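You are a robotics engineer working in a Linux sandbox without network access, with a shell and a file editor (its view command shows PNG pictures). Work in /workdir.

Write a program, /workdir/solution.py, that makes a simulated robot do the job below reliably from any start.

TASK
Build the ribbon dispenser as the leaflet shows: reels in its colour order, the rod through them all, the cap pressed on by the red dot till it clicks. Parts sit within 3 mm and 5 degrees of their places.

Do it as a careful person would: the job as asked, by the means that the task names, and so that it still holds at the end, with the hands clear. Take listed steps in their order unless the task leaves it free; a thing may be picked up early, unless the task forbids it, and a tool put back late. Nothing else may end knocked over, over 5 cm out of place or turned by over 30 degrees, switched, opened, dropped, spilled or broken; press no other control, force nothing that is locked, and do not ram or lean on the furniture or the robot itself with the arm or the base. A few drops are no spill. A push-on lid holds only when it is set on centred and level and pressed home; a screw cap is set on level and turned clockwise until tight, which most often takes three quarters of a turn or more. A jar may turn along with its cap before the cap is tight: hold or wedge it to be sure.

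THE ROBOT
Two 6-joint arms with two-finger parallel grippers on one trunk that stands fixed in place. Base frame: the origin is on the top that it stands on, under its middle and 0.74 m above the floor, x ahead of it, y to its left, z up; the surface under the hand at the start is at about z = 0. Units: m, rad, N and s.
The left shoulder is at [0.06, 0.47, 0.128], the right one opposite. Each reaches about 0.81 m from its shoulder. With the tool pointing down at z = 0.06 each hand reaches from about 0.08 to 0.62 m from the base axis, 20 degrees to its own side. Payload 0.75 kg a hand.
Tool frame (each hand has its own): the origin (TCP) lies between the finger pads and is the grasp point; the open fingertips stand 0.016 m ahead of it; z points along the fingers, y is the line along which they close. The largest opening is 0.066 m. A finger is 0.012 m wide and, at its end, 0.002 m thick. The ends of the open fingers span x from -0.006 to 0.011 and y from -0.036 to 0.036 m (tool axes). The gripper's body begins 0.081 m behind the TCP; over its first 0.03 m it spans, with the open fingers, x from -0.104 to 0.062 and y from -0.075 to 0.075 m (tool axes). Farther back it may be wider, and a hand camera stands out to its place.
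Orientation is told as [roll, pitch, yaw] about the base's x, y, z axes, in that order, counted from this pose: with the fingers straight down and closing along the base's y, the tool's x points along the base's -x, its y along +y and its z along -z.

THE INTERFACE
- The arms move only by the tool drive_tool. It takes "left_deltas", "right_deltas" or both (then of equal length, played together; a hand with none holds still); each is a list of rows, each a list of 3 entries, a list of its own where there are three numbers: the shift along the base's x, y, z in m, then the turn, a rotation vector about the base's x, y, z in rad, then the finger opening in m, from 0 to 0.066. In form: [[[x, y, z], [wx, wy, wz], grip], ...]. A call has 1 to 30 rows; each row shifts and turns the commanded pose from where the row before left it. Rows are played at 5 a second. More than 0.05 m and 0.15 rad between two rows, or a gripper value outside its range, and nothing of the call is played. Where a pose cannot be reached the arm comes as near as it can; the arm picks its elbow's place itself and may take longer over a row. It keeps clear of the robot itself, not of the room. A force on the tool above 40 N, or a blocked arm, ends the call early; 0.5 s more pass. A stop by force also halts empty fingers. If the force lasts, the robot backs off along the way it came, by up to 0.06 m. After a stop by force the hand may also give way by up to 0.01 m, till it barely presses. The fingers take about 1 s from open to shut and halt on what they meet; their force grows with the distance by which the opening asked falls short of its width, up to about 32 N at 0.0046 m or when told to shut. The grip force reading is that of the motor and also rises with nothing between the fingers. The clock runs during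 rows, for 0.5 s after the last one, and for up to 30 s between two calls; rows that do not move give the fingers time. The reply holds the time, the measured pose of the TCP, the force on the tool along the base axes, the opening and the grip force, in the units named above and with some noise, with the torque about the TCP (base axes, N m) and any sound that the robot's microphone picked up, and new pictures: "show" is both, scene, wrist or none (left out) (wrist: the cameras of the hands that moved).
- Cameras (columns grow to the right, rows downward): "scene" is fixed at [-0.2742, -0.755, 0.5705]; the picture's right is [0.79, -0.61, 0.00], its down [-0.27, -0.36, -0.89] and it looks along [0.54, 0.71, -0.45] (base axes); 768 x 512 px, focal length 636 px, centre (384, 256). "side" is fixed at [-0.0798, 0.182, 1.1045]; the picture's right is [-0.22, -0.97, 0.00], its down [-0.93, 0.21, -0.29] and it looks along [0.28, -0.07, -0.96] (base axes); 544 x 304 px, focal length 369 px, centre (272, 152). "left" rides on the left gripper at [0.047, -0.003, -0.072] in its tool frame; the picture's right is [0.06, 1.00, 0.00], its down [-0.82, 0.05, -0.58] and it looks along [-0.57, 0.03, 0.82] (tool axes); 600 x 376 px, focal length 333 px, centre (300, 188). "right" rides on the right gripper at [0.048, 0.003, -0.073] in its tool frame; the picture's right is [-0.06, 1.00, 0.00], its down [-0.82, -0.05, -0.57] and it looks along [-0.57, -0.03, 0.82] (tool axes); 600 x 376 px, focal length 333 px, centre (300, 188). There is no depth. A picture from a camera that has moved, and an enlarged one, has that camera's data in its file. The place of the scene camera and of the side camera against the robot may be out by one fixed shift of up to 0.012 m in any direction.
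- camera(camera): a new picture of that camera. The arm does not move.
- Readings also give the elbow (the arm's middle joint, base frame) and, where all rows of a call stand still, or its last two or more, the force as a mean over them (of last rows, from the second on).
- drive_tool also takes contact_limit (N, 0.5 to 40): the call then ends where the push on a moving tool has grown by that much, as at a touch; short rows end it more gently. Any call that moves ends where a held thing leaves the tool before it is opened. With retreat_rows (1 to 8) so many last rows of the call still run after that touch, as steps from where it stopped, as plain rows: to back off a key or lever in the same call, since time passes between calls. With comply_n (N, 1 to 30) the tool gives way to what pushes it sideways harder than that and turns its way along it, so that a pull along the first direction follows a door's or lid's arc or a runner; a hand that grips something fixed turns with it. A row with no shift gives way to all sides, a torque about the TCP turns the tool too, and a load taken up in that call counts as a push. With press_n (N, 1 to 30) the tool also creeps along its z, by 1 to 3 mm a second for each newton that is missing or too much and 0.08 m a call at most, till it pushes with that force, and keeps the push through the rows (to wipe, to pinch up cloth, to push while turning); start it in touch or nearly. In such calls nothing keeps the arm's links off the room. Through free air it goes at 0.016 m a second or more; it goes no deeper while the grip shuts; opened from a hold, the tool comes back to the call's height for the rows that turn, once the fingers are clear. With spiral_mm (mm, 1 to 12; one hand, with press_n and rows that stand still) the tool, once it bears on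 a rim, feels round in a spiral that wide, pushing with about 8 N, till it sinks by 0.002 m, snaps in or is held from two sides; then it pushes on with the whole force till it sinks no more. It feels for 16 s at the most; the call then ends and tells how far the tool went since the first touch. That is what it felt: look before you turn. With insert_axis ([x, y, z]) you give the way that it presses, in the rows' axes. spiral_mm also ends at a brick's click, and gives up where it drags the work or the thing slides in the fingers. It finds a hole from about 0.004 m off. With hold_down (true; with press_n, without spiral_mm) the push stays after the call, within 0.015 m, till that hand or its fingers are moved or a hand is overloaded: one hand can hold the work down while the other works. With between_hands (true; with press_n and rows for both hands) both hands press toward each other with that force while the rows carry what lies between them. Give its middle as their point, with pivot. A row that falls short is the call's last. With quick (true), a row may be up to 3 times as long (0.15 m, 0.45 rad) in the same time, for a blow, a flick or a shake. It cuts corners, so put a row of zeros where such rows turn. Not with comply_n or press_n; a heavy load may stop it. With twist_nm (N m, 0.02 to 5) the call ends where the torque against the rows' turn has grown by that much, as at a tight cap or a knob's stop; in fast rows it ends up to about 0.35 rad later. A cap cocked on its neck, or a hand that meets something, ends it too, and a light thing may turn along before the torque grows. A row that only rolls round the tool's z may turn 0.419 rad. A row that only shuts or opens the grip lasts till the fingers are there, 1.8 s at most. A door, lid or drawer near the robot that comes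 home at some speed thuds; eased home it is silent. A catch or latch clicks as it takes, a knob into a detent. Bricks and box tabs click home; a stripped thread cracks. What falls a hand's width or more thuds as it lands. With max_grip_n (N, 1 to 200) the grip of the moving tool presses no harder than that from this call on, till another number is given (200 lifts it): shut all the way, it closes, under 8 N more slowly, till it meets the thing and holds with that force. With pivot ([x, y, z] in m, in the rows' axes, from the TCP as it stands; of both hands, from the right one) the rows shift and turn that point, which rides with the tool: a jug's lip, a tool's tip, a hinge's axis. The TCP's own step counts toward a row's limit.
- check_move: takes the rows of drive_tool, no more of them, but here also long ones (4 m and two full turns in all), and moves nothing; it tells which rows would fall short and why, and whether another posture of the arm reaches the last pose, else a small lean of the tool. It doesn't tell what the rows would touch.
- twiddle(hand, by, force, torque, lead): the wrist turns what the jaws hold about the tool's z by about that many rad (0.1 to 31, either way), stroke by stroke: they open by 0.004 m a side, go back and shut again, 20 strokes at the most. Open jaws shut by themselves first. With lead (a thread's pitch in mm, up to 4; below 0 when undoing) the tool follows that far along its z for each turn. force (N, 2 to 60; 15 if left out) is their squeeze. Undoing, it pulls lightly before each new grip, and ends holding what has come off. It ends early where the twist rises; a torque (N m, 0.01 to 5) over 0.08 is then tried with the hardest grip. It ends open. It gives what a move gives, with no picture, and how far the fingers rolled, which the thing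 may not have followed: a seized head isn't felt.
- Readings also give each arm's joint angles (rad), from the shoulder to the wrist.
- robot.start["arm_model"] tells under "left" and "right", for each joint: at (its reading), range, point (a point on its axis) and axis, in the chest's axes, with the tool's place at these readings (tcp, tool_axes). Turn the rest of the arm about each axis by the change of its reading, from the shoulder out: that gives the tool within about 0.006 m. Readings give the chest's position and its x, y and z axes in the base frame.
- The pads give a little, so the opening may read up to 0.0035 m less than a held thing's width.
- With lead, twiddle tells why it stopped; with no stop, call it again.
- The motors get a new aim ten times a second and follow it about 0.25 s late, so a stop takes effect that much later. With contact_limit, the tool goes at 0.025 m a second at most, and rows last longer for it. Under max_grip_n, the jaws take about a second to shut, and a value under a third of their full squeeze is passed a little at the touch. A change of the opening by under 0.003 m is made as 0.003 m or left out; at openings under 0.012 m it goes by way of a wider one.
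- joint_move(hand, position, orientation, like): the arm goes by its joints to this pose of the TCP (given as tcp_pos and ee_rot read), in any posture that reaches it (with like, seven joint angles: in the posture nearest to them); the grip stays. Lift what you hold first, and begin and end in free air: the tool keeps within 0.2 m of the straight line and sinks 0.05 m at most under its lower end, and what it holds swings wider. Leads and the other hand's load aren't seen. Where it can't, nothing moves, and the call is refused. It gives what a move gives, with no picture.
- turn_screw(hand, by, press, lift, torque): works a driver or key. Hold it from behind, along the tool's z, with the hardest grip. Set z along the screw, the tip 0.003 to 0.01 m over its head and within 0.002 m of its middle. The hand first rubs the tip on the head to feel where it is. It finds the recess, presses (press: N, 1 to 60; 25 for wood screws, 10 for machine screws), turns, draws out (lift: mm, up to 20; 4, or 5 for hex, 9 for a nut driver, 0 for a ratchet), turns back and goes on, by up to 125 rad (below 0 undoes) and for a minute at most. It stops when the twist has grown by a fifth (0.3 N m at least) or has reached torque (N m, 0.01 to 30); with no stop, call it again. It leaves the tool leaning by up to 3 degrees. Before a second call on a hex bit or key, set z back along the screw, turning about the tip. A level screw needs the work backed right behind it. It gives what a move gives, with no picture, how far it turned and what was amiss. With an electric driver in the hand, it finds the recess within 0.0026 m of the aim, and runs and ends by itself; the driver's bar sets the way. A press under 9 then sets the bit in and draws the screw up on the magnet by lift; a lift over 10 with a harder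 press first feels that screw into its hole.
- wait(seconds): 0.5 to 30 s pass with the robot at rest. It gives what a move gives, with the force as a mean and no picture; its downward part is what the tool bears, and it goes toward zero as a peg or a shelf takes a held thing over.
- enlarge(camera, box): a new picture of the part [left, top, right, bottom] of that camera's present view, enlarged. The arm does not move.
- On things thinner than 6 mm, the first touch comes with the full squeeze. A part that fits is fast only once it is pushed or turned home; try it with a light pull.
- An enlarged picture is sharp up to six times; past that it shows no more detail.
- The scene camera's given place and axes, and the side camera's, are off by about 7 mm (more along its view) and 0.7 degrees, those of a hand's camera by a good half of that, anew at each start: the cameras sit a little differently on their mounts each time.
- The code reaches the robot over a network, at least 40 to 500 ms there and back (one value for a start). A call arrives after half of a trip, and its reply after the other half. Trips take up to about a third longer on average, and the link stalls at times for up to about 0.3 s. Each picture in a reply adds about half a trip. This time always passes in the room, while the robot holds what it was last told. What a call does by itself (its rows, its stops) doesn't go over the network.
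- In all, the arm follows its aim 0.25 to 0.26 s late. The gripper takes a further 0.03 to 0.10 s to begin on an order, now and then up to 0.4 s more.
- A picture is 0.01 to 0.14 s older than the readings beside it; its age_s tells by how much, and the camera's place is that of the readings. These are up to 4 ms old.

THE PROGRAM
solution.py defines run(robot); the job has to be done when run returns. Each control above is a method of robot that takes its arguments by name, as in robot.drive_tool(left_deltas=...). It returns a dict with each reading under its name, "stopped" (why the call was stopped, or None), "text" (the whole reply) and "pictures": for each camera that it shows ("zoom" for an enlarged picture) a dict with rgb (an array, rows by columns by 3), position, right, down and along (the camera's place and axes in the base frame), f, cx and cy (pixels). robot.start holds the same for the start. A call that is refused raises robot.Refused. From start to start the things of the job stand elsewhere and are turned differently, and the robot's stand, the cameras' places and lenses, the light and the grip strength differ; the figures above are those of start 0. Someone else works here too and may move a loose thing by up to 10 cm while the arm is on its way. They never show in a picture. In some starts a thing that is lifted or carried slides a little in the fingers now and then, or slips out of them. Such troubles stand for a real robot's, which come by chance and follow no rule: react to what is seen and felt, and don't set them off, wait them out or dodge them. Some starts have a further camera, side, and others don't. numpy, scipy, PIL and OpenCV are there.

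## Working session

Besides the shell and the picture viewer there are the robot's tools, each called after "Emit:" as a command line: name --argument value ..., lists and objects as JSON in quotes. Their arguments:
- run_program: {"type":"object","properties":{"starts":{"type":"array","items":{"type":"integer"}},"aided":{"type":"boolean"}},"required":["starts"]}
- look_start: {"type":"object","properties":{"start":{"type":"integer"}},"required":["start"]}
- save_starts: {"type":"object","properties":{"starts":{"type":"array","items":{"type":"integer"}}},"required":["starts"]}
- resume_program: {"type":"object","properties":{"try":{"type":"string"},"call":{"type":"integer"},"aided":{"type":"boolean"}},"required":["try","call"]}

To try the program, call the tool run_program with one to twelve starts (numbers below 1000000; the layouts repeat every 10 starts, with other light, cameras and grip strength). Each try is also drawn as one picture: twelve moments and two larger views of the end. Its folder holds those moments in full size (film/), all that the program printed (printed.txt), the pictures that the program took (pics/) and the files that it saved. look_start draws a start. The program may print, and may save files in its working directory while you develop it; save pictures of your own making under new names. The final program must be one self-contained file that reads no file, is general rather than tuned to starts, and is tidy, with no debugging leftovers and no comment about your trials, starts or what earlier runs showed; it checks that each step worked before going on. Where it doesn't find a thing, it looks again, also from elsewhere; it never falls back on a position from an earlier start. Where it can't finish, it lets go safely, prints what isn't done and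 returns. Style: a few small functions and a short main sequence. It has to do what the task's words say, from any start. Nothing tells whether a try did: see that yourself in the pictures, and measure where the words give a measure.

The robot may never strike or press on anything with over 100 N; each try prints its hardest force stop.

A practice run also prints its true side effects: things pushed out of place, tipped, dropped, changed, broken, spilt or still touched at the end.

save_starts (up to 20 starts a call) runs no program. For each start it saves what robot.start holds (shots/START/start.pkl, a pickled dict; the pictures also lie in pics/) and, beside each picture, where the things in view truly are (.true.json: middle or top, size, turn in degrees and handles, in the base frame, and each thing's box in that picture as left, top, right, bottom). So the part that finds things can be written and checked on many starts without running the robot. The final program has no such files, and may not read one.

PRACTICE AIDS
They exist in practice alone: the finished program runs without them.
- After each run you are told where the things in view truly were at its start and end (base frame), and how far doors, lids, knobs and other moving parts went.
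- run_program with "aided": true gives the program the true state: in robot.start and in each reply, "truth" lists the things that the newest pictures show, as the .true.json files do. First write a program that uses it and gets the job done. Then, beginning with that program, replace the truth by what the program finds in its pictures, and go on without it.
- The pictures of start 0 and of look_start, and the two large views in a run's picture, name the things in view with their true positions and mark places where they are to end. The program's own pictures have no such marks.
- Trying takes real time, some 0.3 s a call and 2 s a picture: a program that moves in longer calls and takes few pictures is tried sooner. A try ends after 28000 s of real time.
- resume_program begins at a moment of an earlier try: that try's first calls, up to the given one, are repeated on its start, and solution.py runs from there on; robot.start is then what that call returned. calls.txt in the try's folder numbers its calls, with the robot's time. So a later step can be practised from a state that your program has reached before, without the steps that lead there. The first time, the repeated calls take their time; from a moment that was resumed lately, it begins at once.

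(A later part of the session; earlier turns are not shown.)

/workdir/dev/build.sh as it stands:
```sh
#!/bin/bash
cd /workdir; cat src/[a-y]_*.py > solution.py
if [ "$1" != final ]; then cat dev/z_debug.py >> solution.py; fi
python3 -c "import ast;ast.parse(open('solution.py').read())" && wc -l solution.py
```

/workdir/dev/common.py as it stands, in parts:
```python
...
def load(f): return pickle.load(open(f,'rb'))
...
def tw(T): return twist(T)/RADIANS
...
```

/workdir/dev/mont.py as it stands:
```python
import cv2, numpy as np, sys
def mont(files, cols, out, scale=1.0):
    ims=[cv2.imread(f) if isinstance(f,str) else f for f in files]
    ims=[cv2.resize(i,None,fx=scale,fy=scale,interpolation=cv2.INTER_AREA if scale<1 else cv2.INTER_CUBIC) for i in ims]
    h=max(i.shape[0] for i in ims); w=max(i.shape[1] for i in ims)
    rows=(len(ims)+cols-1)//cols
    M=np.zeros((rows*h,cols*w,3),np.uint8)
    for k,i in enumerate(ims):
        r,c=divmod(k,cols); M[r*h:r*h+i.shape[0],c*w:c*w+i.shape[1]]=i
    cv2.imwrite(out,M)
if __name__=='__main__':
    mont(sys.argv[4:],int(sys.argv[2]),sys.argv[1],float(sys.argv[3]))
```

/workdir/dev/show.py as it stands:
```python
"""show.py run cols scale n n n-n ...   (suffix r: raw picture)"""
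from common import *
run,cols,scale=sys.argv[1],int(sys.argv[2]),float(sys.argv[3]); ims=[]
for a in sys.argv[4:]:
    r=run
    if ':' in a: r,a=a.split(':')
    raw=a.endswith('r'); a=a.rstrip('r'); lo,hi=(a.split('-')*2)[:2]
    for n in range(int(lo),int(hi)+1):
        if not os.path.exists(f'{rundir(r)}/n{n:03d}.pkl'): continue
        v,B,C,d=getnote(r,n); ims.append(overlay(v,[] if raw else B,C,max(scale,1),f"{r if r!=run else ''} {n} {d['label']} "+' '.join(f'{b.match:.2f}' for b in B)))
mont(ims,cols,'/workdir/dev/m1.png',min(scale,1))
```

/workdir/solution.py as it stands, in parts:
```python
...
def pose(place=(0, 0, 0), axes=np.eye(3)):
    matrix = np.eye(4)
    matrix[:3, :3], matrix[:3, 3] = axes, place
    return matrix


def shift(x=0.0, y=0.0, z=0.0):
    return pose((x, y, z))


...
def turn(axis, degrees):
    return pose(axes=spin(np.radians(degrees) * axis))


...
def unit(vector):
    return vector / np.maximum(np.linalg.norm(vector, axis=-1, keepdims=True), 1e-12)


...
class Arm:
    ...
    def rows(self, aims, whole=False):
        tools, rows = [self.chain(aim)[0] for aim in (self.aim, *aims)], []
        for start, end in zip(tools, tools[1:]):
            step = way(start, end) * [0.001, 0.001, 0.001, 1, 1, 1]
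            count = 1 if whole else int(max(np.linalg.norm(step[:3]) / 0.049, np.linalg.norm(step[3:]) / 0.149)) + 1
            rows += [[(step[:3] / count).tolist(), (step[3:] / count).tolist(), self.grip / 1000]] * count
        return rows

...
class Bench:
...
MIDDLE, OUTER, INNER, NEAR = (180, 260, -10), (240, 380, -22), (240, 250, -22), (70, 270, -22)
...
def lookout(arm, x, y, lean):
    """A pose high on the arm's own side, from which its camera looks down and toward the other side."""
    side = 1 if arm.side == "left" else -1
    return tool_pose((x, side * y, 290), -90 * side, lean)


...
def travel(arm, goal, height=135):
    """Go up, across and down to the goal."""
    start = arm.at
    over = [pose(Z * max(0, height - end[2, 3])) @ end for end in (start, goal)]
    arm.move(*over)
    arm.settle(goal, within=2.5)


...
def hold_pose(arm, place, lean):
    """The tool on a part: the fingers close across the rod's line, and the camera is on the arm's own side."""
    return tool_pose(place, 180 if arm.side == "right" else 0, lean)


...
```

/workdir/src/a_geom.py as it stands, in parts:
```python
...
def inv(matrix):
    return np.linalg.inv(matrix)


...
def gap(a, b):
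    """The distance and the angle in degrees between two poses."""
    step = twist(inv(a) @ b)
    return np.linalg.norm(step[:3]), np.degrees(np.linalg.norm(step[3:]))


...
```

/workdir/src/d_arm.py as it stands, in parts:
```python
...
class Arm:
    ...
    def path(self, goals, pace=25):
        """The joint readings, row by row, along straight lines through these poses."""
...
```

View /workdir/dev/m1.png

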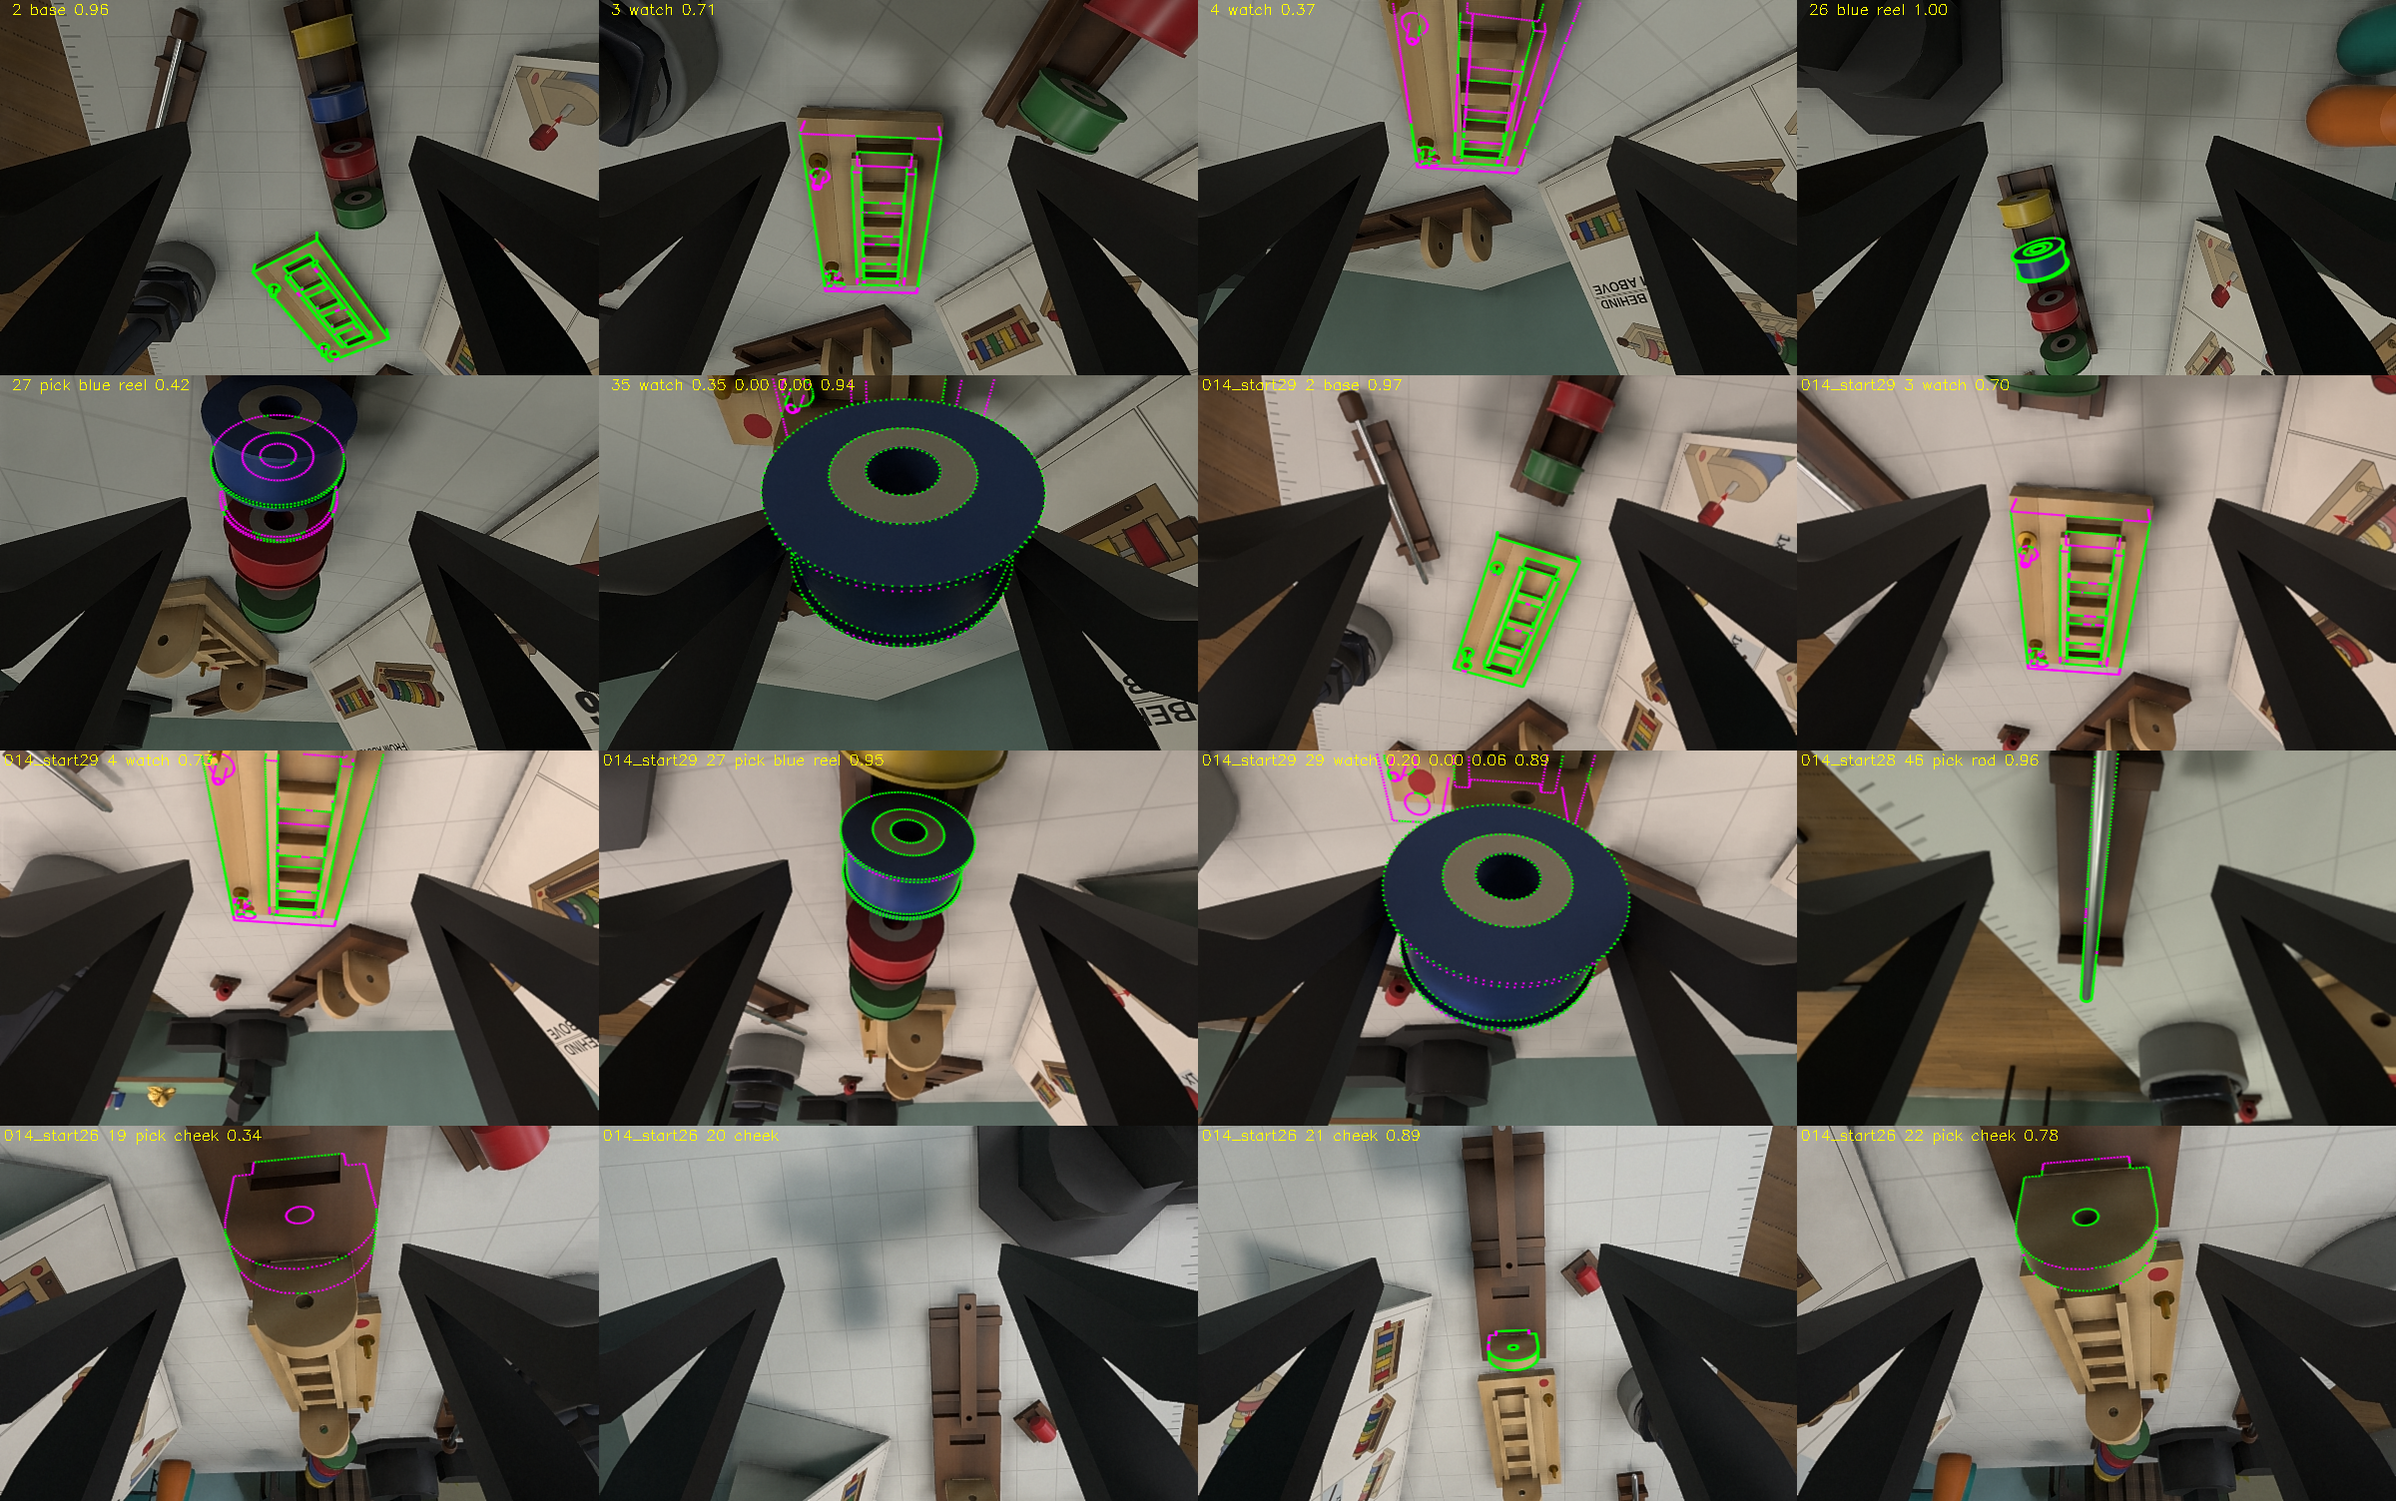

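```bash
cd /workdir; for s in 21 22; do sed -n '/ROD_REST/,$p' runs/014_start$s/printed.txt | sed "s/'CHEEK 0.00\/0', //g; s/'REEL 0.00\/0', //g" | grep -v ' slide ' | head -27 | cut -c1-200; echo; done
```

```text
[c213 t454] #43 rest ['ROD_REST 0.94/138 [ 0.9  0.1  0.  -0.9 -0.  -1.8]']
[c213 t454] #44 rod ['ROD 0.87/126 [ 0.5 -1.2 -0.6 -0.   0.4 -0. ]']
[c214 t454] lean 15
[c220 t468] #45 pick rod ['ROD 0.99/124 [-5.4  1.7  5.5  0.   0.6 -0. ]']
[c229 t488] grip 6.8 25.9 [-0.83 -0.5  -0.85 -0.03  0.05  0.02]
[c233 t496] #46 watch ['BASE 0.97/16 [-0.9  1.4  0.8  0.1 -0.3  0. ]', 'CHEEK 0.97/30', 'REEL 1.00/6', 'ROD 0.78/91 [-0.  -0.7 -0.  -0.2  0.  -0.4]']
[c233 t496]    truth reel rod est-true [-9.21  5.52  4.56] yaw -3.0 tilt 89 est pitch -0.09
[c239 t507] #47 watch ['BASE 0.94/15 [0.  0.5 1.2 0.1 0.  0.2]', 'CHEEK 1.00/28', 'REEL 1.00/5', 'ROD 0.77/91 [-0.  -0.2 -0.  -0.2  0.   0.2]']
[c239 t507]    truth reel rod est-true [-8.18  5.38  5.28] yaw -2.0 tilt 89 est pitch 0.22
[c239 t507] line up rod [-189.5   -0.    -0. ] [-0.12  0.34 -1.72 -0.15 -0.09  0.35] in hand [  53.94   -0.89  -11.28    0.23 -164.95   -0.49]
[c243 t514] #48 watch ['BASE 0.96/14 [ 0.9 -0.4 -1.1 -0.1 -0.1 -0.6]', 'CHEEK 0.92/32', 'REEL 0.88/10', 'ROD 0.77/91 [-0.   0.1 -0.  -0.2  0.  -0.1]']
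[c243 t514]    truth reel rod est-true [-8.59  5.84  4.57] yaw -3.0 tilt 89 est pitch 0.12
[c243 t514] line up rod [-189.5   -0.    -0. ] [-0.51 -2.38  1.33  0.02  0.12  0.67] in hand [  53.95   -0.82  -11.26    0.35 -164.93   -0.77]
[c247 t520] #49 watch ['BASE 0.96/14 [ 0.1 -0.3  0.  -0.  -0.1 -0.1]', 'CHEEK 0.92/33', 'REEL 0.95/4', 'ROD 0.71/90 [ 0.   0.2 -0.   0.   0.  -0.2]']
[c247 t520]    truth reel rod est-true [-9.09  6.04  4.76] yaw -6.0 tilt 88 est pitch 0.42
[c247 t520] line up rod [-189.5   -0.    -0. ] [ 0.27 -0.27  0.4   0.01 -0.12  0.11] in hand [  53.95   -0.64  -11.23    0.59 -164.92   -0.75]
[c248 t524] enter rod [-178.76   -1.32   -1.06   -0.09    0.18   -0.26] [0.7, -3.7, -0.8]
[c249 t524] #50 watch ['BASE 0.89/12 [ 0.7 -0.2 -0.8  0.  -0.1 -0.1]', 'CHEEK 0.94/32', 'REEL 0.82/7', 'ROD 0.61/88 [-0.  -0.1 -0.   0.   0.   0.1]']
[c249 t524]    truth reel rod est-true [-8.47  6.54  3.92] yaw -12.0 tilt 87 est pitch 0.12
[c249 t524] entered rod [-179.38   -1.56   -0.01   -0.1     0.25   -0.1 ] in hand [  53.95   -0.72  -11.22    0.49 -164.92   -0.71]
[c254 t534] #51 watch ['BASE 0.83/5 [-0.2 -0.2  0.7  0.1 -0.1 -0.6]', 'CHEEK 0.95/36', 'REEL 0.98/49', 'REEL 0.86/9', 'ROD 0.53/79 [-0.   0.3 -0.   0.   0.   0.5]']
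[c254 t534]    truth reel rod est-true [-8.5   5.74  2.47] yaw -20.0 tilt 85 est pitch 0.34
[c254 t534] slid [-130.43   -2.3    -1.4    -0.13    0.12    0.59] in hand [  53.95   -0.72  -11.22    0.49 -164.92   -0.71]
[c259 t545] #52 watch ['BASE 0.39/103 [-1.8  2.4 -2.  -0.5  0.9  0. ]', 'CHEEK 0.05/33', 'REEL 0.43/64', 'REEL 0.96/75', 'REEL 0.54/16', 'REEL 0.01/8', 'ROD 0.40/61 [ 0.   0.3  0.   0.  -0.   0.4]']
[c259 t545]    truth reel rod est-true [-8.27  5.37  1.35] yaw -27.0 tilt 82 est pitch 0.31
[c259 t545] slid [-73.06   0.27  -1.94  -0.13   0.15   0.25] in hand [  53.95   -0.72  -11.22    0.49 -164.92   -0.71]
[c263 t552] #53 watch ['BASE 0.48/220 [ 2.4  1.9 -0.7 -0.1  0.2  0.6]', 'CHEEK 0.22/125', 'CHEEK 0.57/49', 'REEL 0.45/184', 'REEL 0.72/160', 'REEL 0.29/140', 'REEL 0.18/72', 'ROD 0.72/53']

[c226 t396] #45 rest ['ROD_REST 0.95/143 [ 3.   4.  -0.6 -0.2 -0.2 -4.3]']
[c226 t396] #46 rod ['ROD 0.92/132 [ 0.6 -0.3 -0.2  0.  -0.1  0.1]']
[c227 t396] lean 15
[c232 t405] #47 pick rod ['ROD 0.93/127 [-4.4 -0.9  1.1 -0.  -0.1 -0.3]']
[c238 t416] grip 4.9 24.6 [-0.32 -0.32 -0.08  0.17 -0.1  -0.16]
[c243 t424] #48 watch ['BASE 0.87/9 [ 1.1  0.6 -0.3 -0.  -0.  -0. ]', 'CHEEK 0.83/13', 'ROD 0.88/101 [ 0.  -0.4 -0.1 -0.4  0.1  0.1]']
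[c243 t424]    truth reel rod est-true [-6.59  5.39 -1.92] yaw 175.0 tilt 88 est pitch -0.13
[c245 t426] #49 watch ['BASE 0.97/5 [-1.3  1.   0.7  0.   0.1 -0.1]', 'CHEEK 0.66/17', 'REEL 0.78/1', 'ROD 0.71/99 [ 0.  -0.1 -0.  -0.1 -0.   0.2]']
[c245 t426]    truth reel rod est-true [-6.69  4.54 -1.95] yaw 178.0 tilt 88 est pitch 0.02
[c245 t426] line up rod [-189.5   -0.    -0. ] [ 1.04 -2.54 -1.11  0.23 -0.07  0.45] in hand [  53.91   -0.58  -11.25   -0.58 -164.93   -0.68]
[c249 t432] #50 watch ['BASE 1.00/4 [-1.   0.5  0.4 -0.1  0.   0.1]', 'CHEEK 0.78/16', 'ROD 0.82/99 [ 0.  -0.1  0.  -0.  -0.   0.3]']
[c249 t432]    truth reel rod est-true [-6.11  4.42 -1.67] yaw 177.0 tilt 88 est pitch -0.01
[c249 t432] line up rod [-189.5   -0.    -0. ] [ 1.43 -0.11 -0.36  0.17 -0.08  0.25] in hand [  53.9    -0.7   -11.25   -1.03 -164.98   -0.62]
[c256 t441] #51 watch ['BASE 0.95/7 [-0.6  0.   0.3  0.1 -0.1 -0.1]', 'CHEEK 0.61/15', 'ROD 0.79/99 [ 0.   0.1 -0.  -0.  -0.1 -0.3]']
[c256 t441]    truth reel rod est-true [-6.67  5.02 -1.92] yaw 177.0 tilt 88 est pitch 0.09
[c256 t441] line up rod [-189.5   -0.    -0. ] [ 0.49  0.52 -0.51 -0.17 -0.07 -0.46] in hand [  53.89   -0.59  -11.25   -0.67 -165.04   -0.71]
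[c257 t444] enter rod [-179.61    0.32    0.18    0.05    0.05    0.4 ] [-0.8, 1.8, -3.0]
[c258 t444] #52 watch ['BASE 0.91/6 [ 1.7  1.1  1.8 -0.1  0.4 -0.6]', 'CHEEK 0.58/14', 'REEL 0.88/2', 'ROD 0.82/94 [ 0.   0.1 -0.  -0.3  0.1 -0.3]']
[c258 t444]    truth reel rod est-true [-6.69  4.89 -2.57] yaw -173.0 tilt 87 est pitch -0.1
[c258 t444] entered rod [-181.68   -3.87   -3.55   -0.08   -0.29    0.79] in hand [  53.91   -0.54  -11.21   -0.36 -164.98   -1.14]
[c263 t452] #53 watch ['BASE 0.35/2 [ 0.3  0.6  2.1 -0.   0.5 -0.1]', 'CHEEK 0.41/33', 'REEL 1.00/10', 'ROD 0.71/76 [-0.   0.5 -0.   0.  -0.  -0.4]']
[c263 t452]    truth reel rod est-true [-5.93  4.57 -4.73] yaw -145.0 tilt 83 est pitch -0.65
[c263 t452] slid [-130.99    1.52   -0.58    0.08    0.26   -0.59] in hand [  53.91   -0.07  -11.19    0.29 -165.     -1.2 ]
[c268 t460] #54 watch ['BASE 0.00/97 [ 1.1  2.3  2.5 -0.  -0.2  0.1]', 'CHEEK 0.14/36', 'CHEEK 0.85/2', 'REEL 0.01/59', 'REEL 0.35/73', 'REEL 0.97/20', 'REEL 1.00/2', 'ROD 0.39/38 [-0.   0.4 -0.   0. 
[c268 t460]    truth reel rod est-true [-5.64  3.68 -6.73] yaw -134.0 tilt 78 est pitch -0.14
[c268 t460] slid [-69.22   1.54   1.12   0.37  -0.25  -0.46] in hand [  53.91   -0.07  -11.19    0.29 -165.     -1.2 ]
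[c272 t466] #55 watch ['BASE 0.10/245 [ 2.6  0.6 -0.7 -0.1  0.1 -2.3]', 'CHEEK 0.23/121', 'CHEEK 0.77/51', 'REEL 0.49/147', 'REEL 0.24/175', 'REEL 0.92/135', 'REEL 1.00/60', 'ROD 0.11/54']
```

```bash
cd /workdir; sed -n '/pick cap/,/ rest /p' runs/014_start24/printed.txt | sed "s/'CHEEK 0.00\/0', //g; s/'REEL 0.00\/0', //g" | cut -c1-220 | grep -v -E '^(left|right|chest)'
```

```text
[c287 t479] #60 pick cap ['CAP 0.88/81 [ 1.2  0.1  1.9 -0.4  0.  -0.3]']
[c292 t488] grip 20.9 33.0 [-0.01  1.08 -0.06  0.05  0.07 -0.11]
[c296 t496] #61 watch ['BASE 0.97/25 [-0.3 -0.5  0.2  0.3 -0.1  0.2]', 'CHEEK 0.98/80', 'REEL 0.93/3', 'REEL 0.94/44', 'REEL 0.99/145', 'REEL 1.00/163', 'CAP 0.87/81 [-0.5  0.1 -1.   0.   0.4 -0.3]']
[c296 t496]    truth reel rod est-true [-1.86  1.79  0.85] yaw 17.0 tilt 90 est pitch 0.3
[c296 t496]    truth red rod cap est-true [-1.28  0.34  0.33] yaw 158.0 tilt 91 est pitch -0.94
[c303 t508] #62 watch ['BASE 0.94/22 [ 0.  -0.1 -0.1 -0.1 -0.1  0.1]', 'CHEEK 0.59/1', 'CHEEK 1.00/70', 'REEL 0.95/7', 'REEL 0.99/69', 'REEL 1.00/183', 'REEL 1.00/142', 'CAP 0.95/81 [ 0.1 -0.   0.1  0.1 -0.1  0. ]']
[c303 t508]    truth reel rod est-true [-1.78  1.76  0.85] yaw 17.0 tilt 90 est pitch 0.3
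[c303 t508]    truth red rod cap est-true [-1.14  0.5   0.11] yaw -167.0 tilt 90 est pitch -0.2
[c303 t508] line up cap [17  0  0] [-0.35 -0.57  0.15  0.12  0.04  0.12] in hand [  -2.37   -0.07   11.41 -179.19   -0.39   15.3 ]
[c304 t510] slide 9.0 [10.94 -0.55 -0.33  0.12 -0.17 -0.05] [0.5, -1.0, -0.6]
[c305 t510] #63 watch ['BASE 0.96/34 [ 0.2  0.   0.  -0.1 -0.   0. ]', 'CHEEK 0.60/1', 'CHEEK 0.96/61', 'REEL 0.98/8', 'REEL 0.99/76', 'REEL 1.00/190', 'REEL 1.00/133', 'CAP 0.98/82 [ 0.1  0.   0.2  0.1 -0.   0. ]']
[c305 t510]    truth reel rod est-true [-1.72  1.73  0.84] yaw 17.0 tilt 90 est pitch 0.3
[c305 t510]    truth red rod cap est-true [-1.64 -0.2   0.84] yaw -151.0 tilt 90 est pitch 0.06
[c305 t510] slid [10.94 -0.74 -0.18  0.3  -0.18 -0.05] in hand [  -2.26   -0.07   11.21 -179.14   -0.34   15.35]
[c306 t511] press [ 0.78  0.47  0.36  0.04 -0.37 -0.26] [ 9.58 -0.69  0.19  0.47 -0.03 -0.14] [-7.54  0.26 -0.82] [ 5.55 -4.14 -1.91]
[c307 t512] press [ 1.2   0.45  0.57  0.03 -0.43 -0.32] [ 8.22 -1.    0.59  0.48  0.08 -0.14] [-2.93  0.33  2.8 ] [ 7.1  -5.23 -2.11]
[c308 t513] press [ 1.27  0.32  0.47  0.03 -0.42 -0.32] [ 7.52 -0.9   1.19  0.47  0.08 -0.14] [-4.17 -0.34  2.19] [ 7.5  -5.66 -2.11]
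[c309 t514] press [ 2.61  0.15  0.52 -0.14 -0.54 -0.29] [ 5.78 -0.81  0.96  0.4  -0.25  0.4 ] [-14.6    0.38  -0.33] [ 7.68 -6.45 -1.12]
[c310 t515] press [ 2.98  0.19  0.54 -0.42 -0.37 -0.31] [ 5.12 -0.61 -0.23  0.18 -0.32 -0.13] [-18.63  -0.19  -0.64] [10.62 -6.72  1.39]
[c311 t516] press [ 3.09  0.37  0.39 -0.25 -0.25 -0.22] [ 5.14 -0.37 -0.16  0.28 -0.45 -0.27] [-23.     1.61   2.36] [11.92 -6.58  1.59]
[c312 t517] press [ 3.09  0.55  0.32 -0.13  0.1  -0.1 ] [ 5.7  -0.06  0.04  0.16 -0.73 -0.12] [-25.57   1.74   4.45] [14.1  -8.37  0.39]
[c313 t518] press [ 3.36  0.56  0.25  0.15  0.27 -0.16] [ 5.71  0.27  0.13  0.27 -0.73 -0.09] [-30.8    2.03   6.84] [14.4  -5.24  2.2 ]
[c314 t520] press [ 3.55  0.48  0.16  0.15  0.26 -0.28] [ 5.65  0.64  0.01  0.38 -0.86 -0.11] [-24.69   0.49  11.45] [14.05 -4.31  3.61]
[c315 t520]   << drive_tool {'heard': 'snap'}
[c315 t520] press [ 6.07  0.33 -0.43  0.03 -0.2  -0.39] [ 5.1   0.88  0.05  0.28 -0.49  0.02] [-22.15   0.26  11.65] [12.47 -1.56  6.72]
[c316 t522] press [ 6.18  0.32 -0.61  0.03 -0.31 -0.39] [ 5.15  0.76 -0.05  0.28 -0.44  0.02] [-27.51   0.82  10.04] [16.39 -3.47  9.42]
[c317 t522] press [ 6.41  0.39 -0.8  -0.08 -0.31 -0.18] [ 5.06  0.79 -0.05  0.28 -0.44  0.02] [-30.87   1.1    8.14] [19.68 -4.33  7.52]
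[c318 t523] press [ 7.73  0.66 -1.09 -0.08 -0.3  -0.01] [ 5.07  0.8  -0.06  0.28 -0.45 -0.27] [-38.37   0.09  10.12] [24.56 -3.7   7.13]
[c318 t523] time_s: 523.4
[c320 t525] #64 watch ['BASE 0.80/83 [ 3.2 -0.2  0.1 -0.5 -0.1  0. ]', 'CHEEK 1.00/2', 'CHEEK 1.00/45', 'REEL 0.93/11', 'REEL 0.99/103', 'REEL 1.00/196', 'REEL 1.00/156', 'CAP 0.97/81 [-0.  -0.  -0.1 -0.1  0.9  0.3]']
[c320 t525]    truth reel rod est-true [ 0.09 -2.69 -0.4 ] yaw 18.0 tilt 90 est pitch 0.17
[c320 t525]    truth red rod cap est-true [-1.99 -0.26  0.87] yaw 177.0 tilt 90 est pitch -0.48
[c320 t525] pressed [ 4.73  0.51 -0.93  0.18 -0.21  0.02] [ 2.    0.34 -0.3   0.66  0.44 -0.04]
[c324 t531] #65 watch ['BASE 0.97/238 [ 0.1  0.2 -0.2  0.3  0.1 -0.2]', 'CHEEK 0.99/48', 'CHEEK 0.99/94', 'REEL 1.00/122', 'REEL 0.99/139', 'REEL 1.00/166', 'REEL 0.99/170', 'CAP 0.93/76']
[c324 t531]    truth reel rod est-true [ 0.16 -2.69 -0.4 ] yaw 18.0 tilt 90 est pitch 0.17
[c324 t531] placed cap [2.02 0.82 0.34 0.78 0.52 0.72]
[c328 t537] #66 watch ['BASE 0.92/258 [ 0.4  0.4  0.6  0.2 -0.3 -0.1]', 'CHEEK 0.90/107', 'CHEEK 1.00/49', 'REEL 0.96/188', 'REEL 1.00/169', 'REEL 1.00/145', 'REEL 1.00/129', 'ROD 0.52/62', 'CAP 0.00/0']
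[c328 t537] placed rod [ 4.54  0.23 -0.9  -0.09 -0.28  0.24]
[c334 t551] #67 rest ['BOARD 0.88/259 [ 1.2  1.   0.4 -0.3  0.   1.5]']
```

```bash
cd /workdir/dev; cat > t_slip.py <<'E'
from common import *
import re
for run in sys.argv[1:]:
  for d in sorted(glob.glob(f'/workdir/runs/{run}_start*')):
    f=d+'/log.txt' if os.path.exists(d+'/log.txt') else d+'/printed.txt'
    out=[];prev=None;n=0
    for fn in sorted(glob.glob(d+'/n*.pkl')):
        D=load(fn)
        if D['label'].startswith('pick'): prev=None; continue
        if D['label']!='watch': continue
        held=[b for b in D['bodies'][1:] if b['carrier'] is None]
        if not held: continue
        b=held[0]; tool=D['covers'][0]['pose']; ih=inv(tool)@b['pose']
        if prev is None:
            n+=1; nom={'CHEEK':(0,0,-3),'REEL':(0,0,3),'ROD':(55,0,3),'CAP':(4,0,10),'BAR':(0,0,12.5)}[b['shape']]
            t=inv(ih); dd=t[:3,3]-nom; lean=np.degrees(np.arccos(-t[2,2]))
            out.append(f"{b['shape'][:3]}({-dd[0]:.0f},{-dd[2]:.0f},L{lean:.0f})")
        else:
            g=gap(prev,ih)
            if g[0]>2 or g[1]>4: s=tw(inv(prev)@ih); out.append(f"!#{fn[-6:-4]}({s[0]:.0f},{s[2]:.0f},p{s[4]:.0f})")
        prev=ih
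    print(d[-11:],' '.join(out))
E
python3 t_slip.py 013 014; python3 show.py 014_start22 3 1.3 47-52
```

```text
/013_start0 CHE(1,-1,L21) CHE(-1,0,L21) !#20(0,-3,p1) REE(-1,-0,L20) REE(2,0,L20)
/013_start1 CHE(2,-0,L21) CHE(0,1,L20) REE(-1,1,L19) REE(0,0,L20) REE(-1,-0,L20) REE(-0,0,L20) ROD(-1,-1,L14) !#50(-6,-9,p-10) !#54(88,-1,p25)
/013_start4 CHE(3,2,L21) CHE(2,-6,L18) REE(-1,-1,L5)
/013_start8 CHE(0,2,L20) CHE(1,1,L21)
014_start20 CHE(1,0,L20) CHE(0,1,L21) REE(-0,-1,L20) REE(-0,1,L20)
014_start21 CHE(0,1,L20) CHE(0,0,L20) REE(-1,-1,L19) REE(-1,1,L20) REE(-0,-1,L20) REE(-0,1,L20) ROD(-0,-0,L15) !#56(70,2,p4) !#59(2,-4,p2) !#60(-3,4,p-2)
014_start22 CHE(0,1,L20) CHE(2,1,L19) REE(-0,1,L20) REE(2,6,L17) REE(-0,6,L15) REE(-2,-4,L3) ROD(0,-0,L15) !#58(70,2,p3) !#59(-3,3,p2) !#60(2,-1,p-1) !#61(-3,7,p-15) !#62(1,-7,p13) !#63(-2,3,p-2)
014_start23 CHE(1,-5,L18) !#17(-5,7,p-15) !#18(-0,14,p2)
014_start24 CHE(1,0,L21) CHE(1,1,L20) REE(-0,1,L19) REE(-1,1,L20) REE(-1,1,L20) REE(0,-0,L20) ROD(0,0,L15) !#54(67,-4,p-0) CAP(-0,-1,L10) BAR(-2,-1,L5)
014_start25 CHE(0,1,L20) CHE(0,-1,L21) REE(-14,0,L19)
014_start26 CHE(1,2,L20) !#13(0,-5,p1) CHE(1,2,L20)
014_start27 CHE(3,1,L20)
014_start28 CHE(-1,-6,L20) CHE(-0,1,L20) REE(-1,1,L20) REE(-1,-0,L20) REE(-1,0,L9) REE(-1,-1,L20)
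014_start29 CHE(-1,0,L23) CHE(1,-1,L20) REE(-1,1,L19)
```

View /workdir/dev/m1.png

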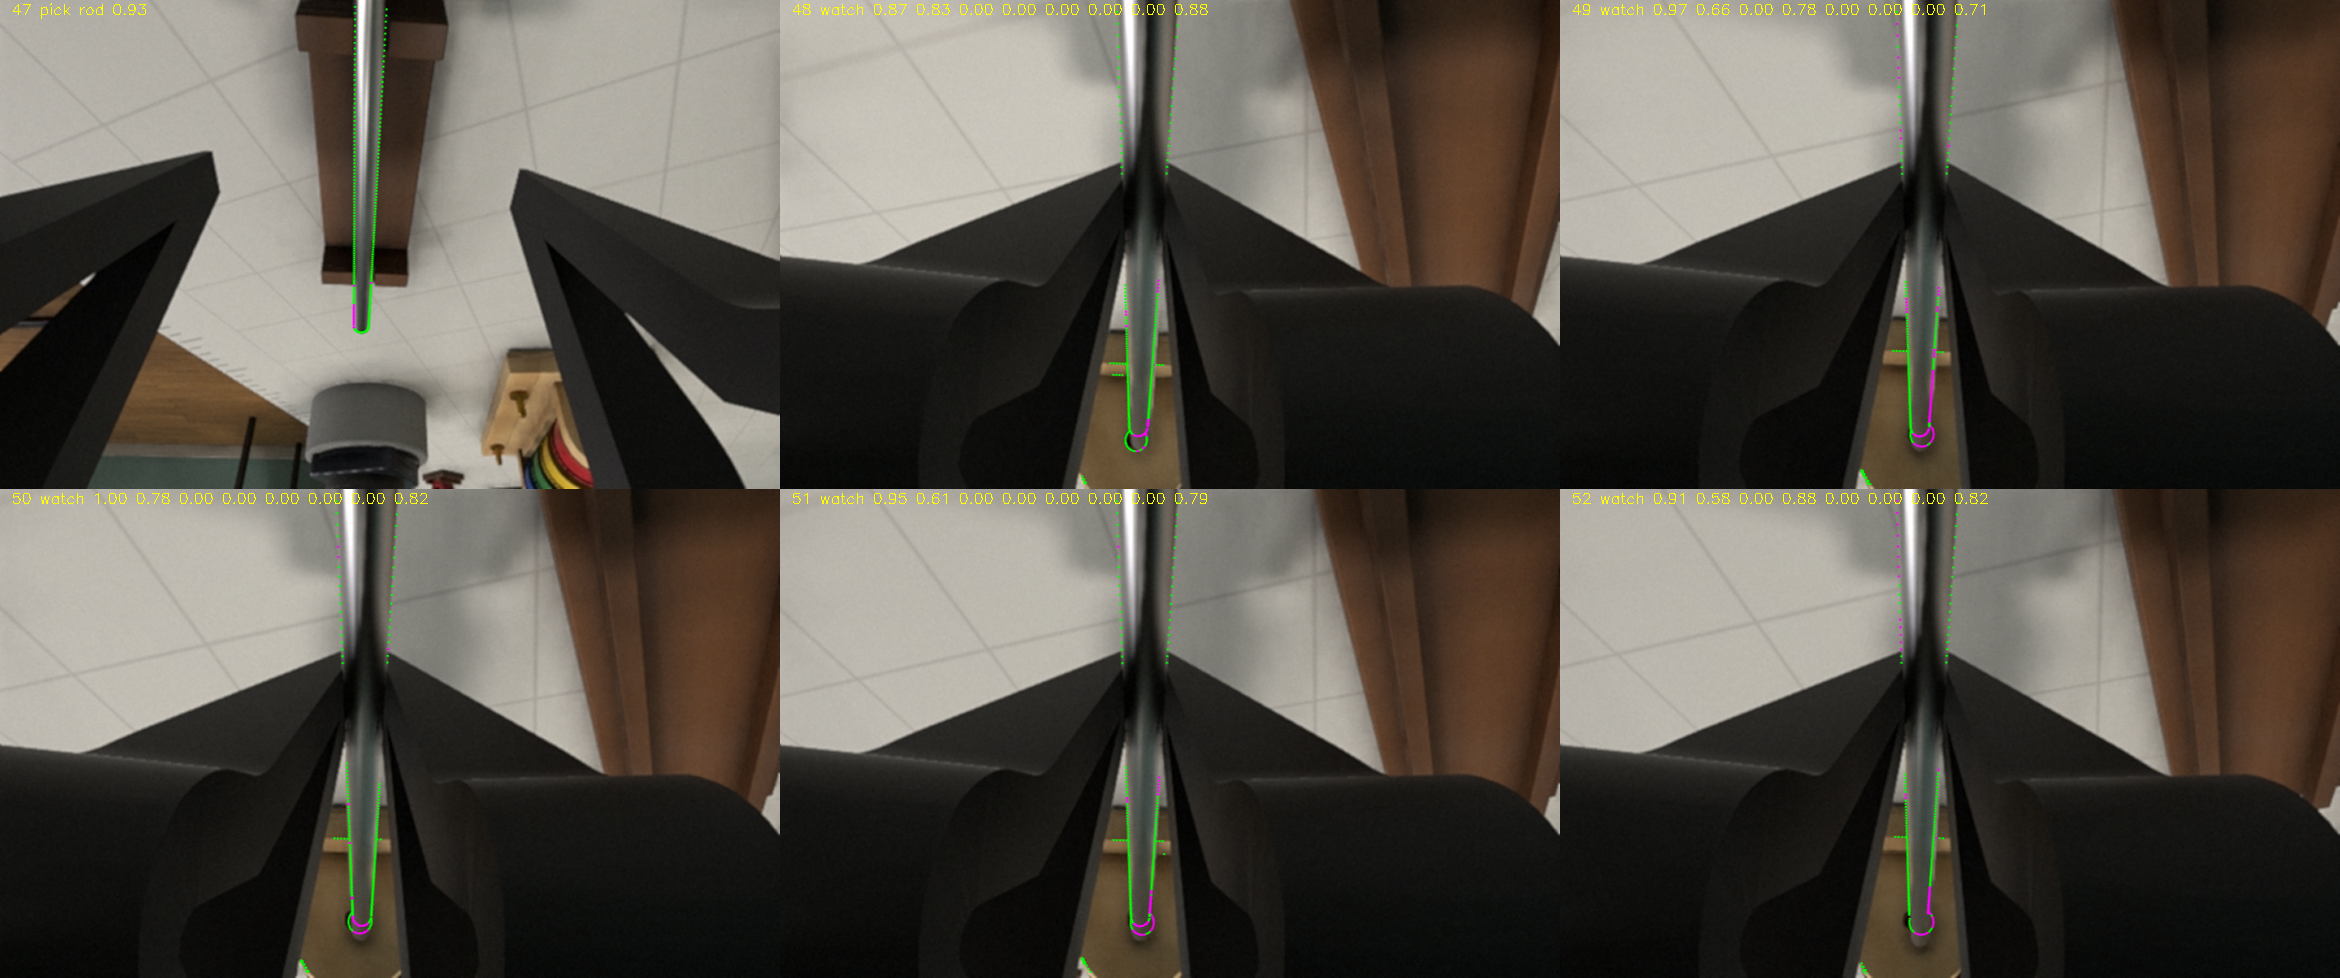

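```bash
cd /workdir; cat > dev/p_reach.py <<'E'

def run(robot):
    import re
    bench = Bench(robot); arm = bench.left
    T = robot.start['truth']; T = T['things'] if isinstance(T, dict) else T
    T = {t['name']: t for t in T}
    travel(arm, lookout(arm, *OUTER))
    def P(t): return shift(*(1e3 * np.array(t['centre']))) @ turn(Z, t['yaw'])
    def why(*goals):
        try: rows = arm.rows([arm.path(goals[:c + 1])[-1] for c in range(len(goals))], whole=True)
        except Trouble as e: return 'IK:' + str(e)[:12]
        t = robot.check_move(left_deltas=rows)['text']
        if 'would fall short' not in t: return 'ok'
        if not why.shown: why.shown = 1; print(t[:500])
        return 'no'
    why.shown = 0
    for name in ('yellow satin reel', 'blue satin reel'):
        if name not in T: continue
        p = P(T[name]); print(name, T[name]['centre'])
        for lean in (20, 10, 0, -10, -20, -30):
            out = []
            for back in (0, 8, 16, 24):
                h = shift(z=0) @ p @ shift(-back) @ hold_pose(arm, (0, 0, 3), lean)
                out.append(why(shift(z=100) @ h, h))
            print('  ', lean, out)
E
dev/build.sh; cat dev/p_reach.py >> solution.py
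```

```text
1027 solution.py
```

Emit:
run_program --starts '[20,26]' --aided true

```text
start 20: the program ran to its end; ended at 15 s after 50 calls; force stops 0; side effects: none; picture: runs/015_start20/film.png
truly, at the start (base frame, m): dispenser base middle [0.202, 0.037, 0.018], turned -94.0 degrees; dispenser cheek middle [0.211, -0.124, 0.043], turned -104.0 degrees; dispenser cheek middle [0.196, -0.182, 0.043], turned -104.0 degrees; red satin reel middle [0.249, 0.284, 0.038], turned -61.0 degrees; yellow satin reel middle [0.19, 0.389, 0.038], turned -61.0 degrees; green satin reel middle [0.278, 0.232, 0.038], turned -61.0 degrees; blue satin reel middle [0.219, 0.336, 0.038], turned -61.0 degrees; guide bar middle [0.171, -0.279, 0.024], turned -104.0 degrees; reel rod middle [0.029, 0.167, 0.024], turned 10.0 degrees; red rod cap middle [-0.001, -0.175, 0.02], turned 123.0 degrees; reel cradle middle [0.234, 0.31, 0.008], turned -61.0 degrees; orange overlock cone middle [0.53, 0.505, 0.051], turned -90.0 degrees; teal overlock cone middle [0.55, 0.58, 0.051], turned -90.0 degrees; parts board middle [0.188, -0.216, 0.009], turned -104.0 degrees; leaflet middle [0.47, 0.051, 0.133], turned -88.0 degrees
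truly, at the end (base frame, m): dispenser base middle [0.202, 0.037, 0.018], turned -94.0 degrees; dispenser cheek middle [0.211, -0.124, 0.043], turned -104.0 degrees; dispenser cheek middle [0.196, -0.182, 0.043], turned -104.0 degrees; red satin reel middle [0.249, 0.284, 0.038], turned -61.0 degrees; yellow satin reel middle [0.19, 0.389, 0.038], turned -61.0 degrees; green satin reel middle [0.278, 0.232, 0.038], turned -61.0 degrees; blue satin reel middle [0.219, 0.336, 0.038], turned -61.0 degrees; guide bar middle [0.171, -0.279, 0.024], turned -104.0 degrees; reel rod middle [0.029, 0.167, 0.024], turned 10.0 degrees; red rod cap middle [-0.001, -0.175, 0.02], turned 123.0 degrees; reel cradle middle [0.234, 0.31, 0.008], turned -61.0 degrees; parts board middle [0.188, -0.216, 0.009], turned -104.0 degrees; orange overlock cone middle [0.53, 0.505, 0.051], turned -90.0 degrees; rod rest middle [0.03, 0.163, 0.012], turned -80.0 degrees; leaflet middle [0.47, 0.051, 0.133], turned -88.0 degrees; teal overlock cone middle [0.55, 0.58, 0.051], turned -90.0 degrees
yellow satin reel [0.19, 0.389, 0.038]
left hand would fall short: row 2 (row 2: the arm would meet the robot's body; short by 0.028 m and 0.0 rad; no clear posture reaches the last pose from here; it does with the tool turned by [0.157, 0.489, -0.122] rad about the base axes)
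   20 ['no', 'no', 'no', 'no']
   10 ['no', 'no', 'no', 'no']
   0 ['no', 'no', 'no', 'no']
   -10 ['ok', 'no', 'no', 'no']
   -20 ['ok', 'no', 'no', 'no']
   -30 ['ok', 'no', 'no', 'no']
blue satin reel [0.219, 0.336, 0.038]
   20 ['ok', 'ok', 'ok', 'ok']
   10 ['ok', 'ok', 'ok', 'ok']
   0 ['ok', 'ok', 'ok', 'ok']
   -10 ['ok', 'ok', 'ok', 'ok']
   -20 ['ok', 'ok', 'ok', 'ok']
   -30 ['ok', 'ok', 'ok', 'ok']

start 26: the program ran to its end; ended at 24 s after 50 calls; force stops 0; side effects: none; picture: runs/015_start26/film.png
truly, at the start (base frame, m): dispenser base middle [0.181, 0.062, 0.018], turned -87.0 degrees; dispenser cheek middle [0.186, -0.1, 0.043], turned -91.0 degrees; dispenser cheek middle [0.184, -0.16, 0.043], turned -91.0 degrees; red satin reel middle [0.188, 0.317, 0.038], turned -101.0 degrees; yellow satin reel middle [0.211, 0.435, 0.038], turned -101.0 degrees; green satin reel middle [0.177, 0.258, 0.038], turned -101.0 degrees; blue satin reel middle [0.2, 0.376, 0.038], turned -101.0 degrees; guide bar middle [0.183, -0.26, 0.024], turned -91.0 degrees; reel rod middle [0.01, 0.242, 0.024], turned 7.0 degrees; red rod cap middle [0.098, -0.172, 0.02], turned 127.0 degrees; orange overlock cone middle [0.53, 0.505, 0.051], turned -90.0 degrees; reel cradle middle [0.194, 0.347, 0.008], turned -101.0 degrees; teal overlock cone middle [0.55, 0.58, 0.051], turned -90.0 degrees; parts board middle [0.184, -0.195, 0.009], turned -91.0 degrees
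truly, at the end (base frame, m): dispenser base middle [0.181, 0.062, 0.018], turned -87.0 degrees; dispenser cheek middle [0.186, -0.1, 0.043], turned -91.0 degrees; dispenser cheek middle [0.184, -0.16, 0.043], turned -91.0 degrees; red satin reel middle [0.188, 0.317, 0.038], turned -101.0 degrees; yellow satin reel middle [0.211, 0.435, 0.038], turned -101.0 degrees; green satin reel middle [0.177, 0.258, 0.038], turned -101.0 degrees; blue satin reel middle [0.2, 0.376, 0.038], turned -101.0 degrees; guide bar middle [0.183, -0.26, 0.024], turned -91.0 degrees; reel rod middle [0.01, 0.242, 0.024], turned 7.0 degrees; red rod cap middle [0.098, -0.172, 0.02], turned 127.0 degrees; reel cradle middle [0.194, 0.347, 0.008], turned -101.0 degrees; rod rest middle [0.011, 0.237, 0.012], turned -83.0 degrees; orange overlock cone middle [0.53, 0.505, 0.051], turned -90.0 degrees; parts board middle [0.184, -0.195, 0.009], turned -91.0 degrees; teal overlock cone middle [0.55, 0.58, 0.051], turned -90.0 degrees
yellow satin reel [0.211, 0.435, 0.038]
left hand would fall short: row 2 (row 2: the arm would meet the robot's body; short by 0.039 m and 0.0 rad; no clear posture reaches the last pose from here; it does with the tool turned by [0.087, 0.489, -0.192] rad about the base axes)
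   20 ['no', 'no', 'no', 'no']
   10 ['no', 'no', 'no', 'no']
   0 ['no', 'no', 'no', 'no']
   -10 ['no', 'no', 'no', 'no']
   -20 ['no', 'no', 'no', 'no']
   -30 ['no', 'no', 'no', 'no']
blue satin reel [0.2, 0.376, 0.038]
   20 ['no', 'no', 'no', 'no']
   10 ['no', 'no', 'no', 'no']
   0 ['no', 'no', 'no', 'no']
   -10 ['no', 'no', 'no', 'no']
   -20 ['no', 'no', 'no', 'no']
   -30 ['no', 'no', 'no', 'no']
```

```bash
cd /workdir; cat > dev/p_reach.py <<'E'

def run(robot):
    bench = Bench(robot); arm = bench.left
    travel(arm, lookout(arm, *OUTER))
    def why(*goals):
        try: rows = arm.rows([arm.path(goals[:c + 1])[-1] for c in range(len(goals))], whole=True)
        except Trouble as e: return False
        return 'would fall short' not in robot.check_move(left_deltas=rows)['text']
    for x, y, yaw in [(190, 389, -61), (211, 435, -101), (200, 376, -101), (231, 413, -90), (147, 300, -75)]:
        p = shift(x, y, 38) @ turn(Z, yaw); print(x, y, yaw)
        to = unit(np.array([60 - x, 470 - y, 0.]))
        for roll in (0, -10, -20, -30, -40):
            out = []
            for lean in (20, 10, 0, -10):
                lo, hi = -32, 32
                for _ in range(4):
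                    m = (lo + hi) / 2
                    h = pose(m * to) @ p @ turn(X, roll) @ hold_pose(arm, (0, 0, 7), lean)
                    if why(h @ shift(z=-100), h): lo = m
                    else: hi = m
                out.append(lo)
            print('  roll', roll, out)
E
dev/build.sh; cat dev/p_reach.py >> solution.py
```

```text
1027 solution.py
```

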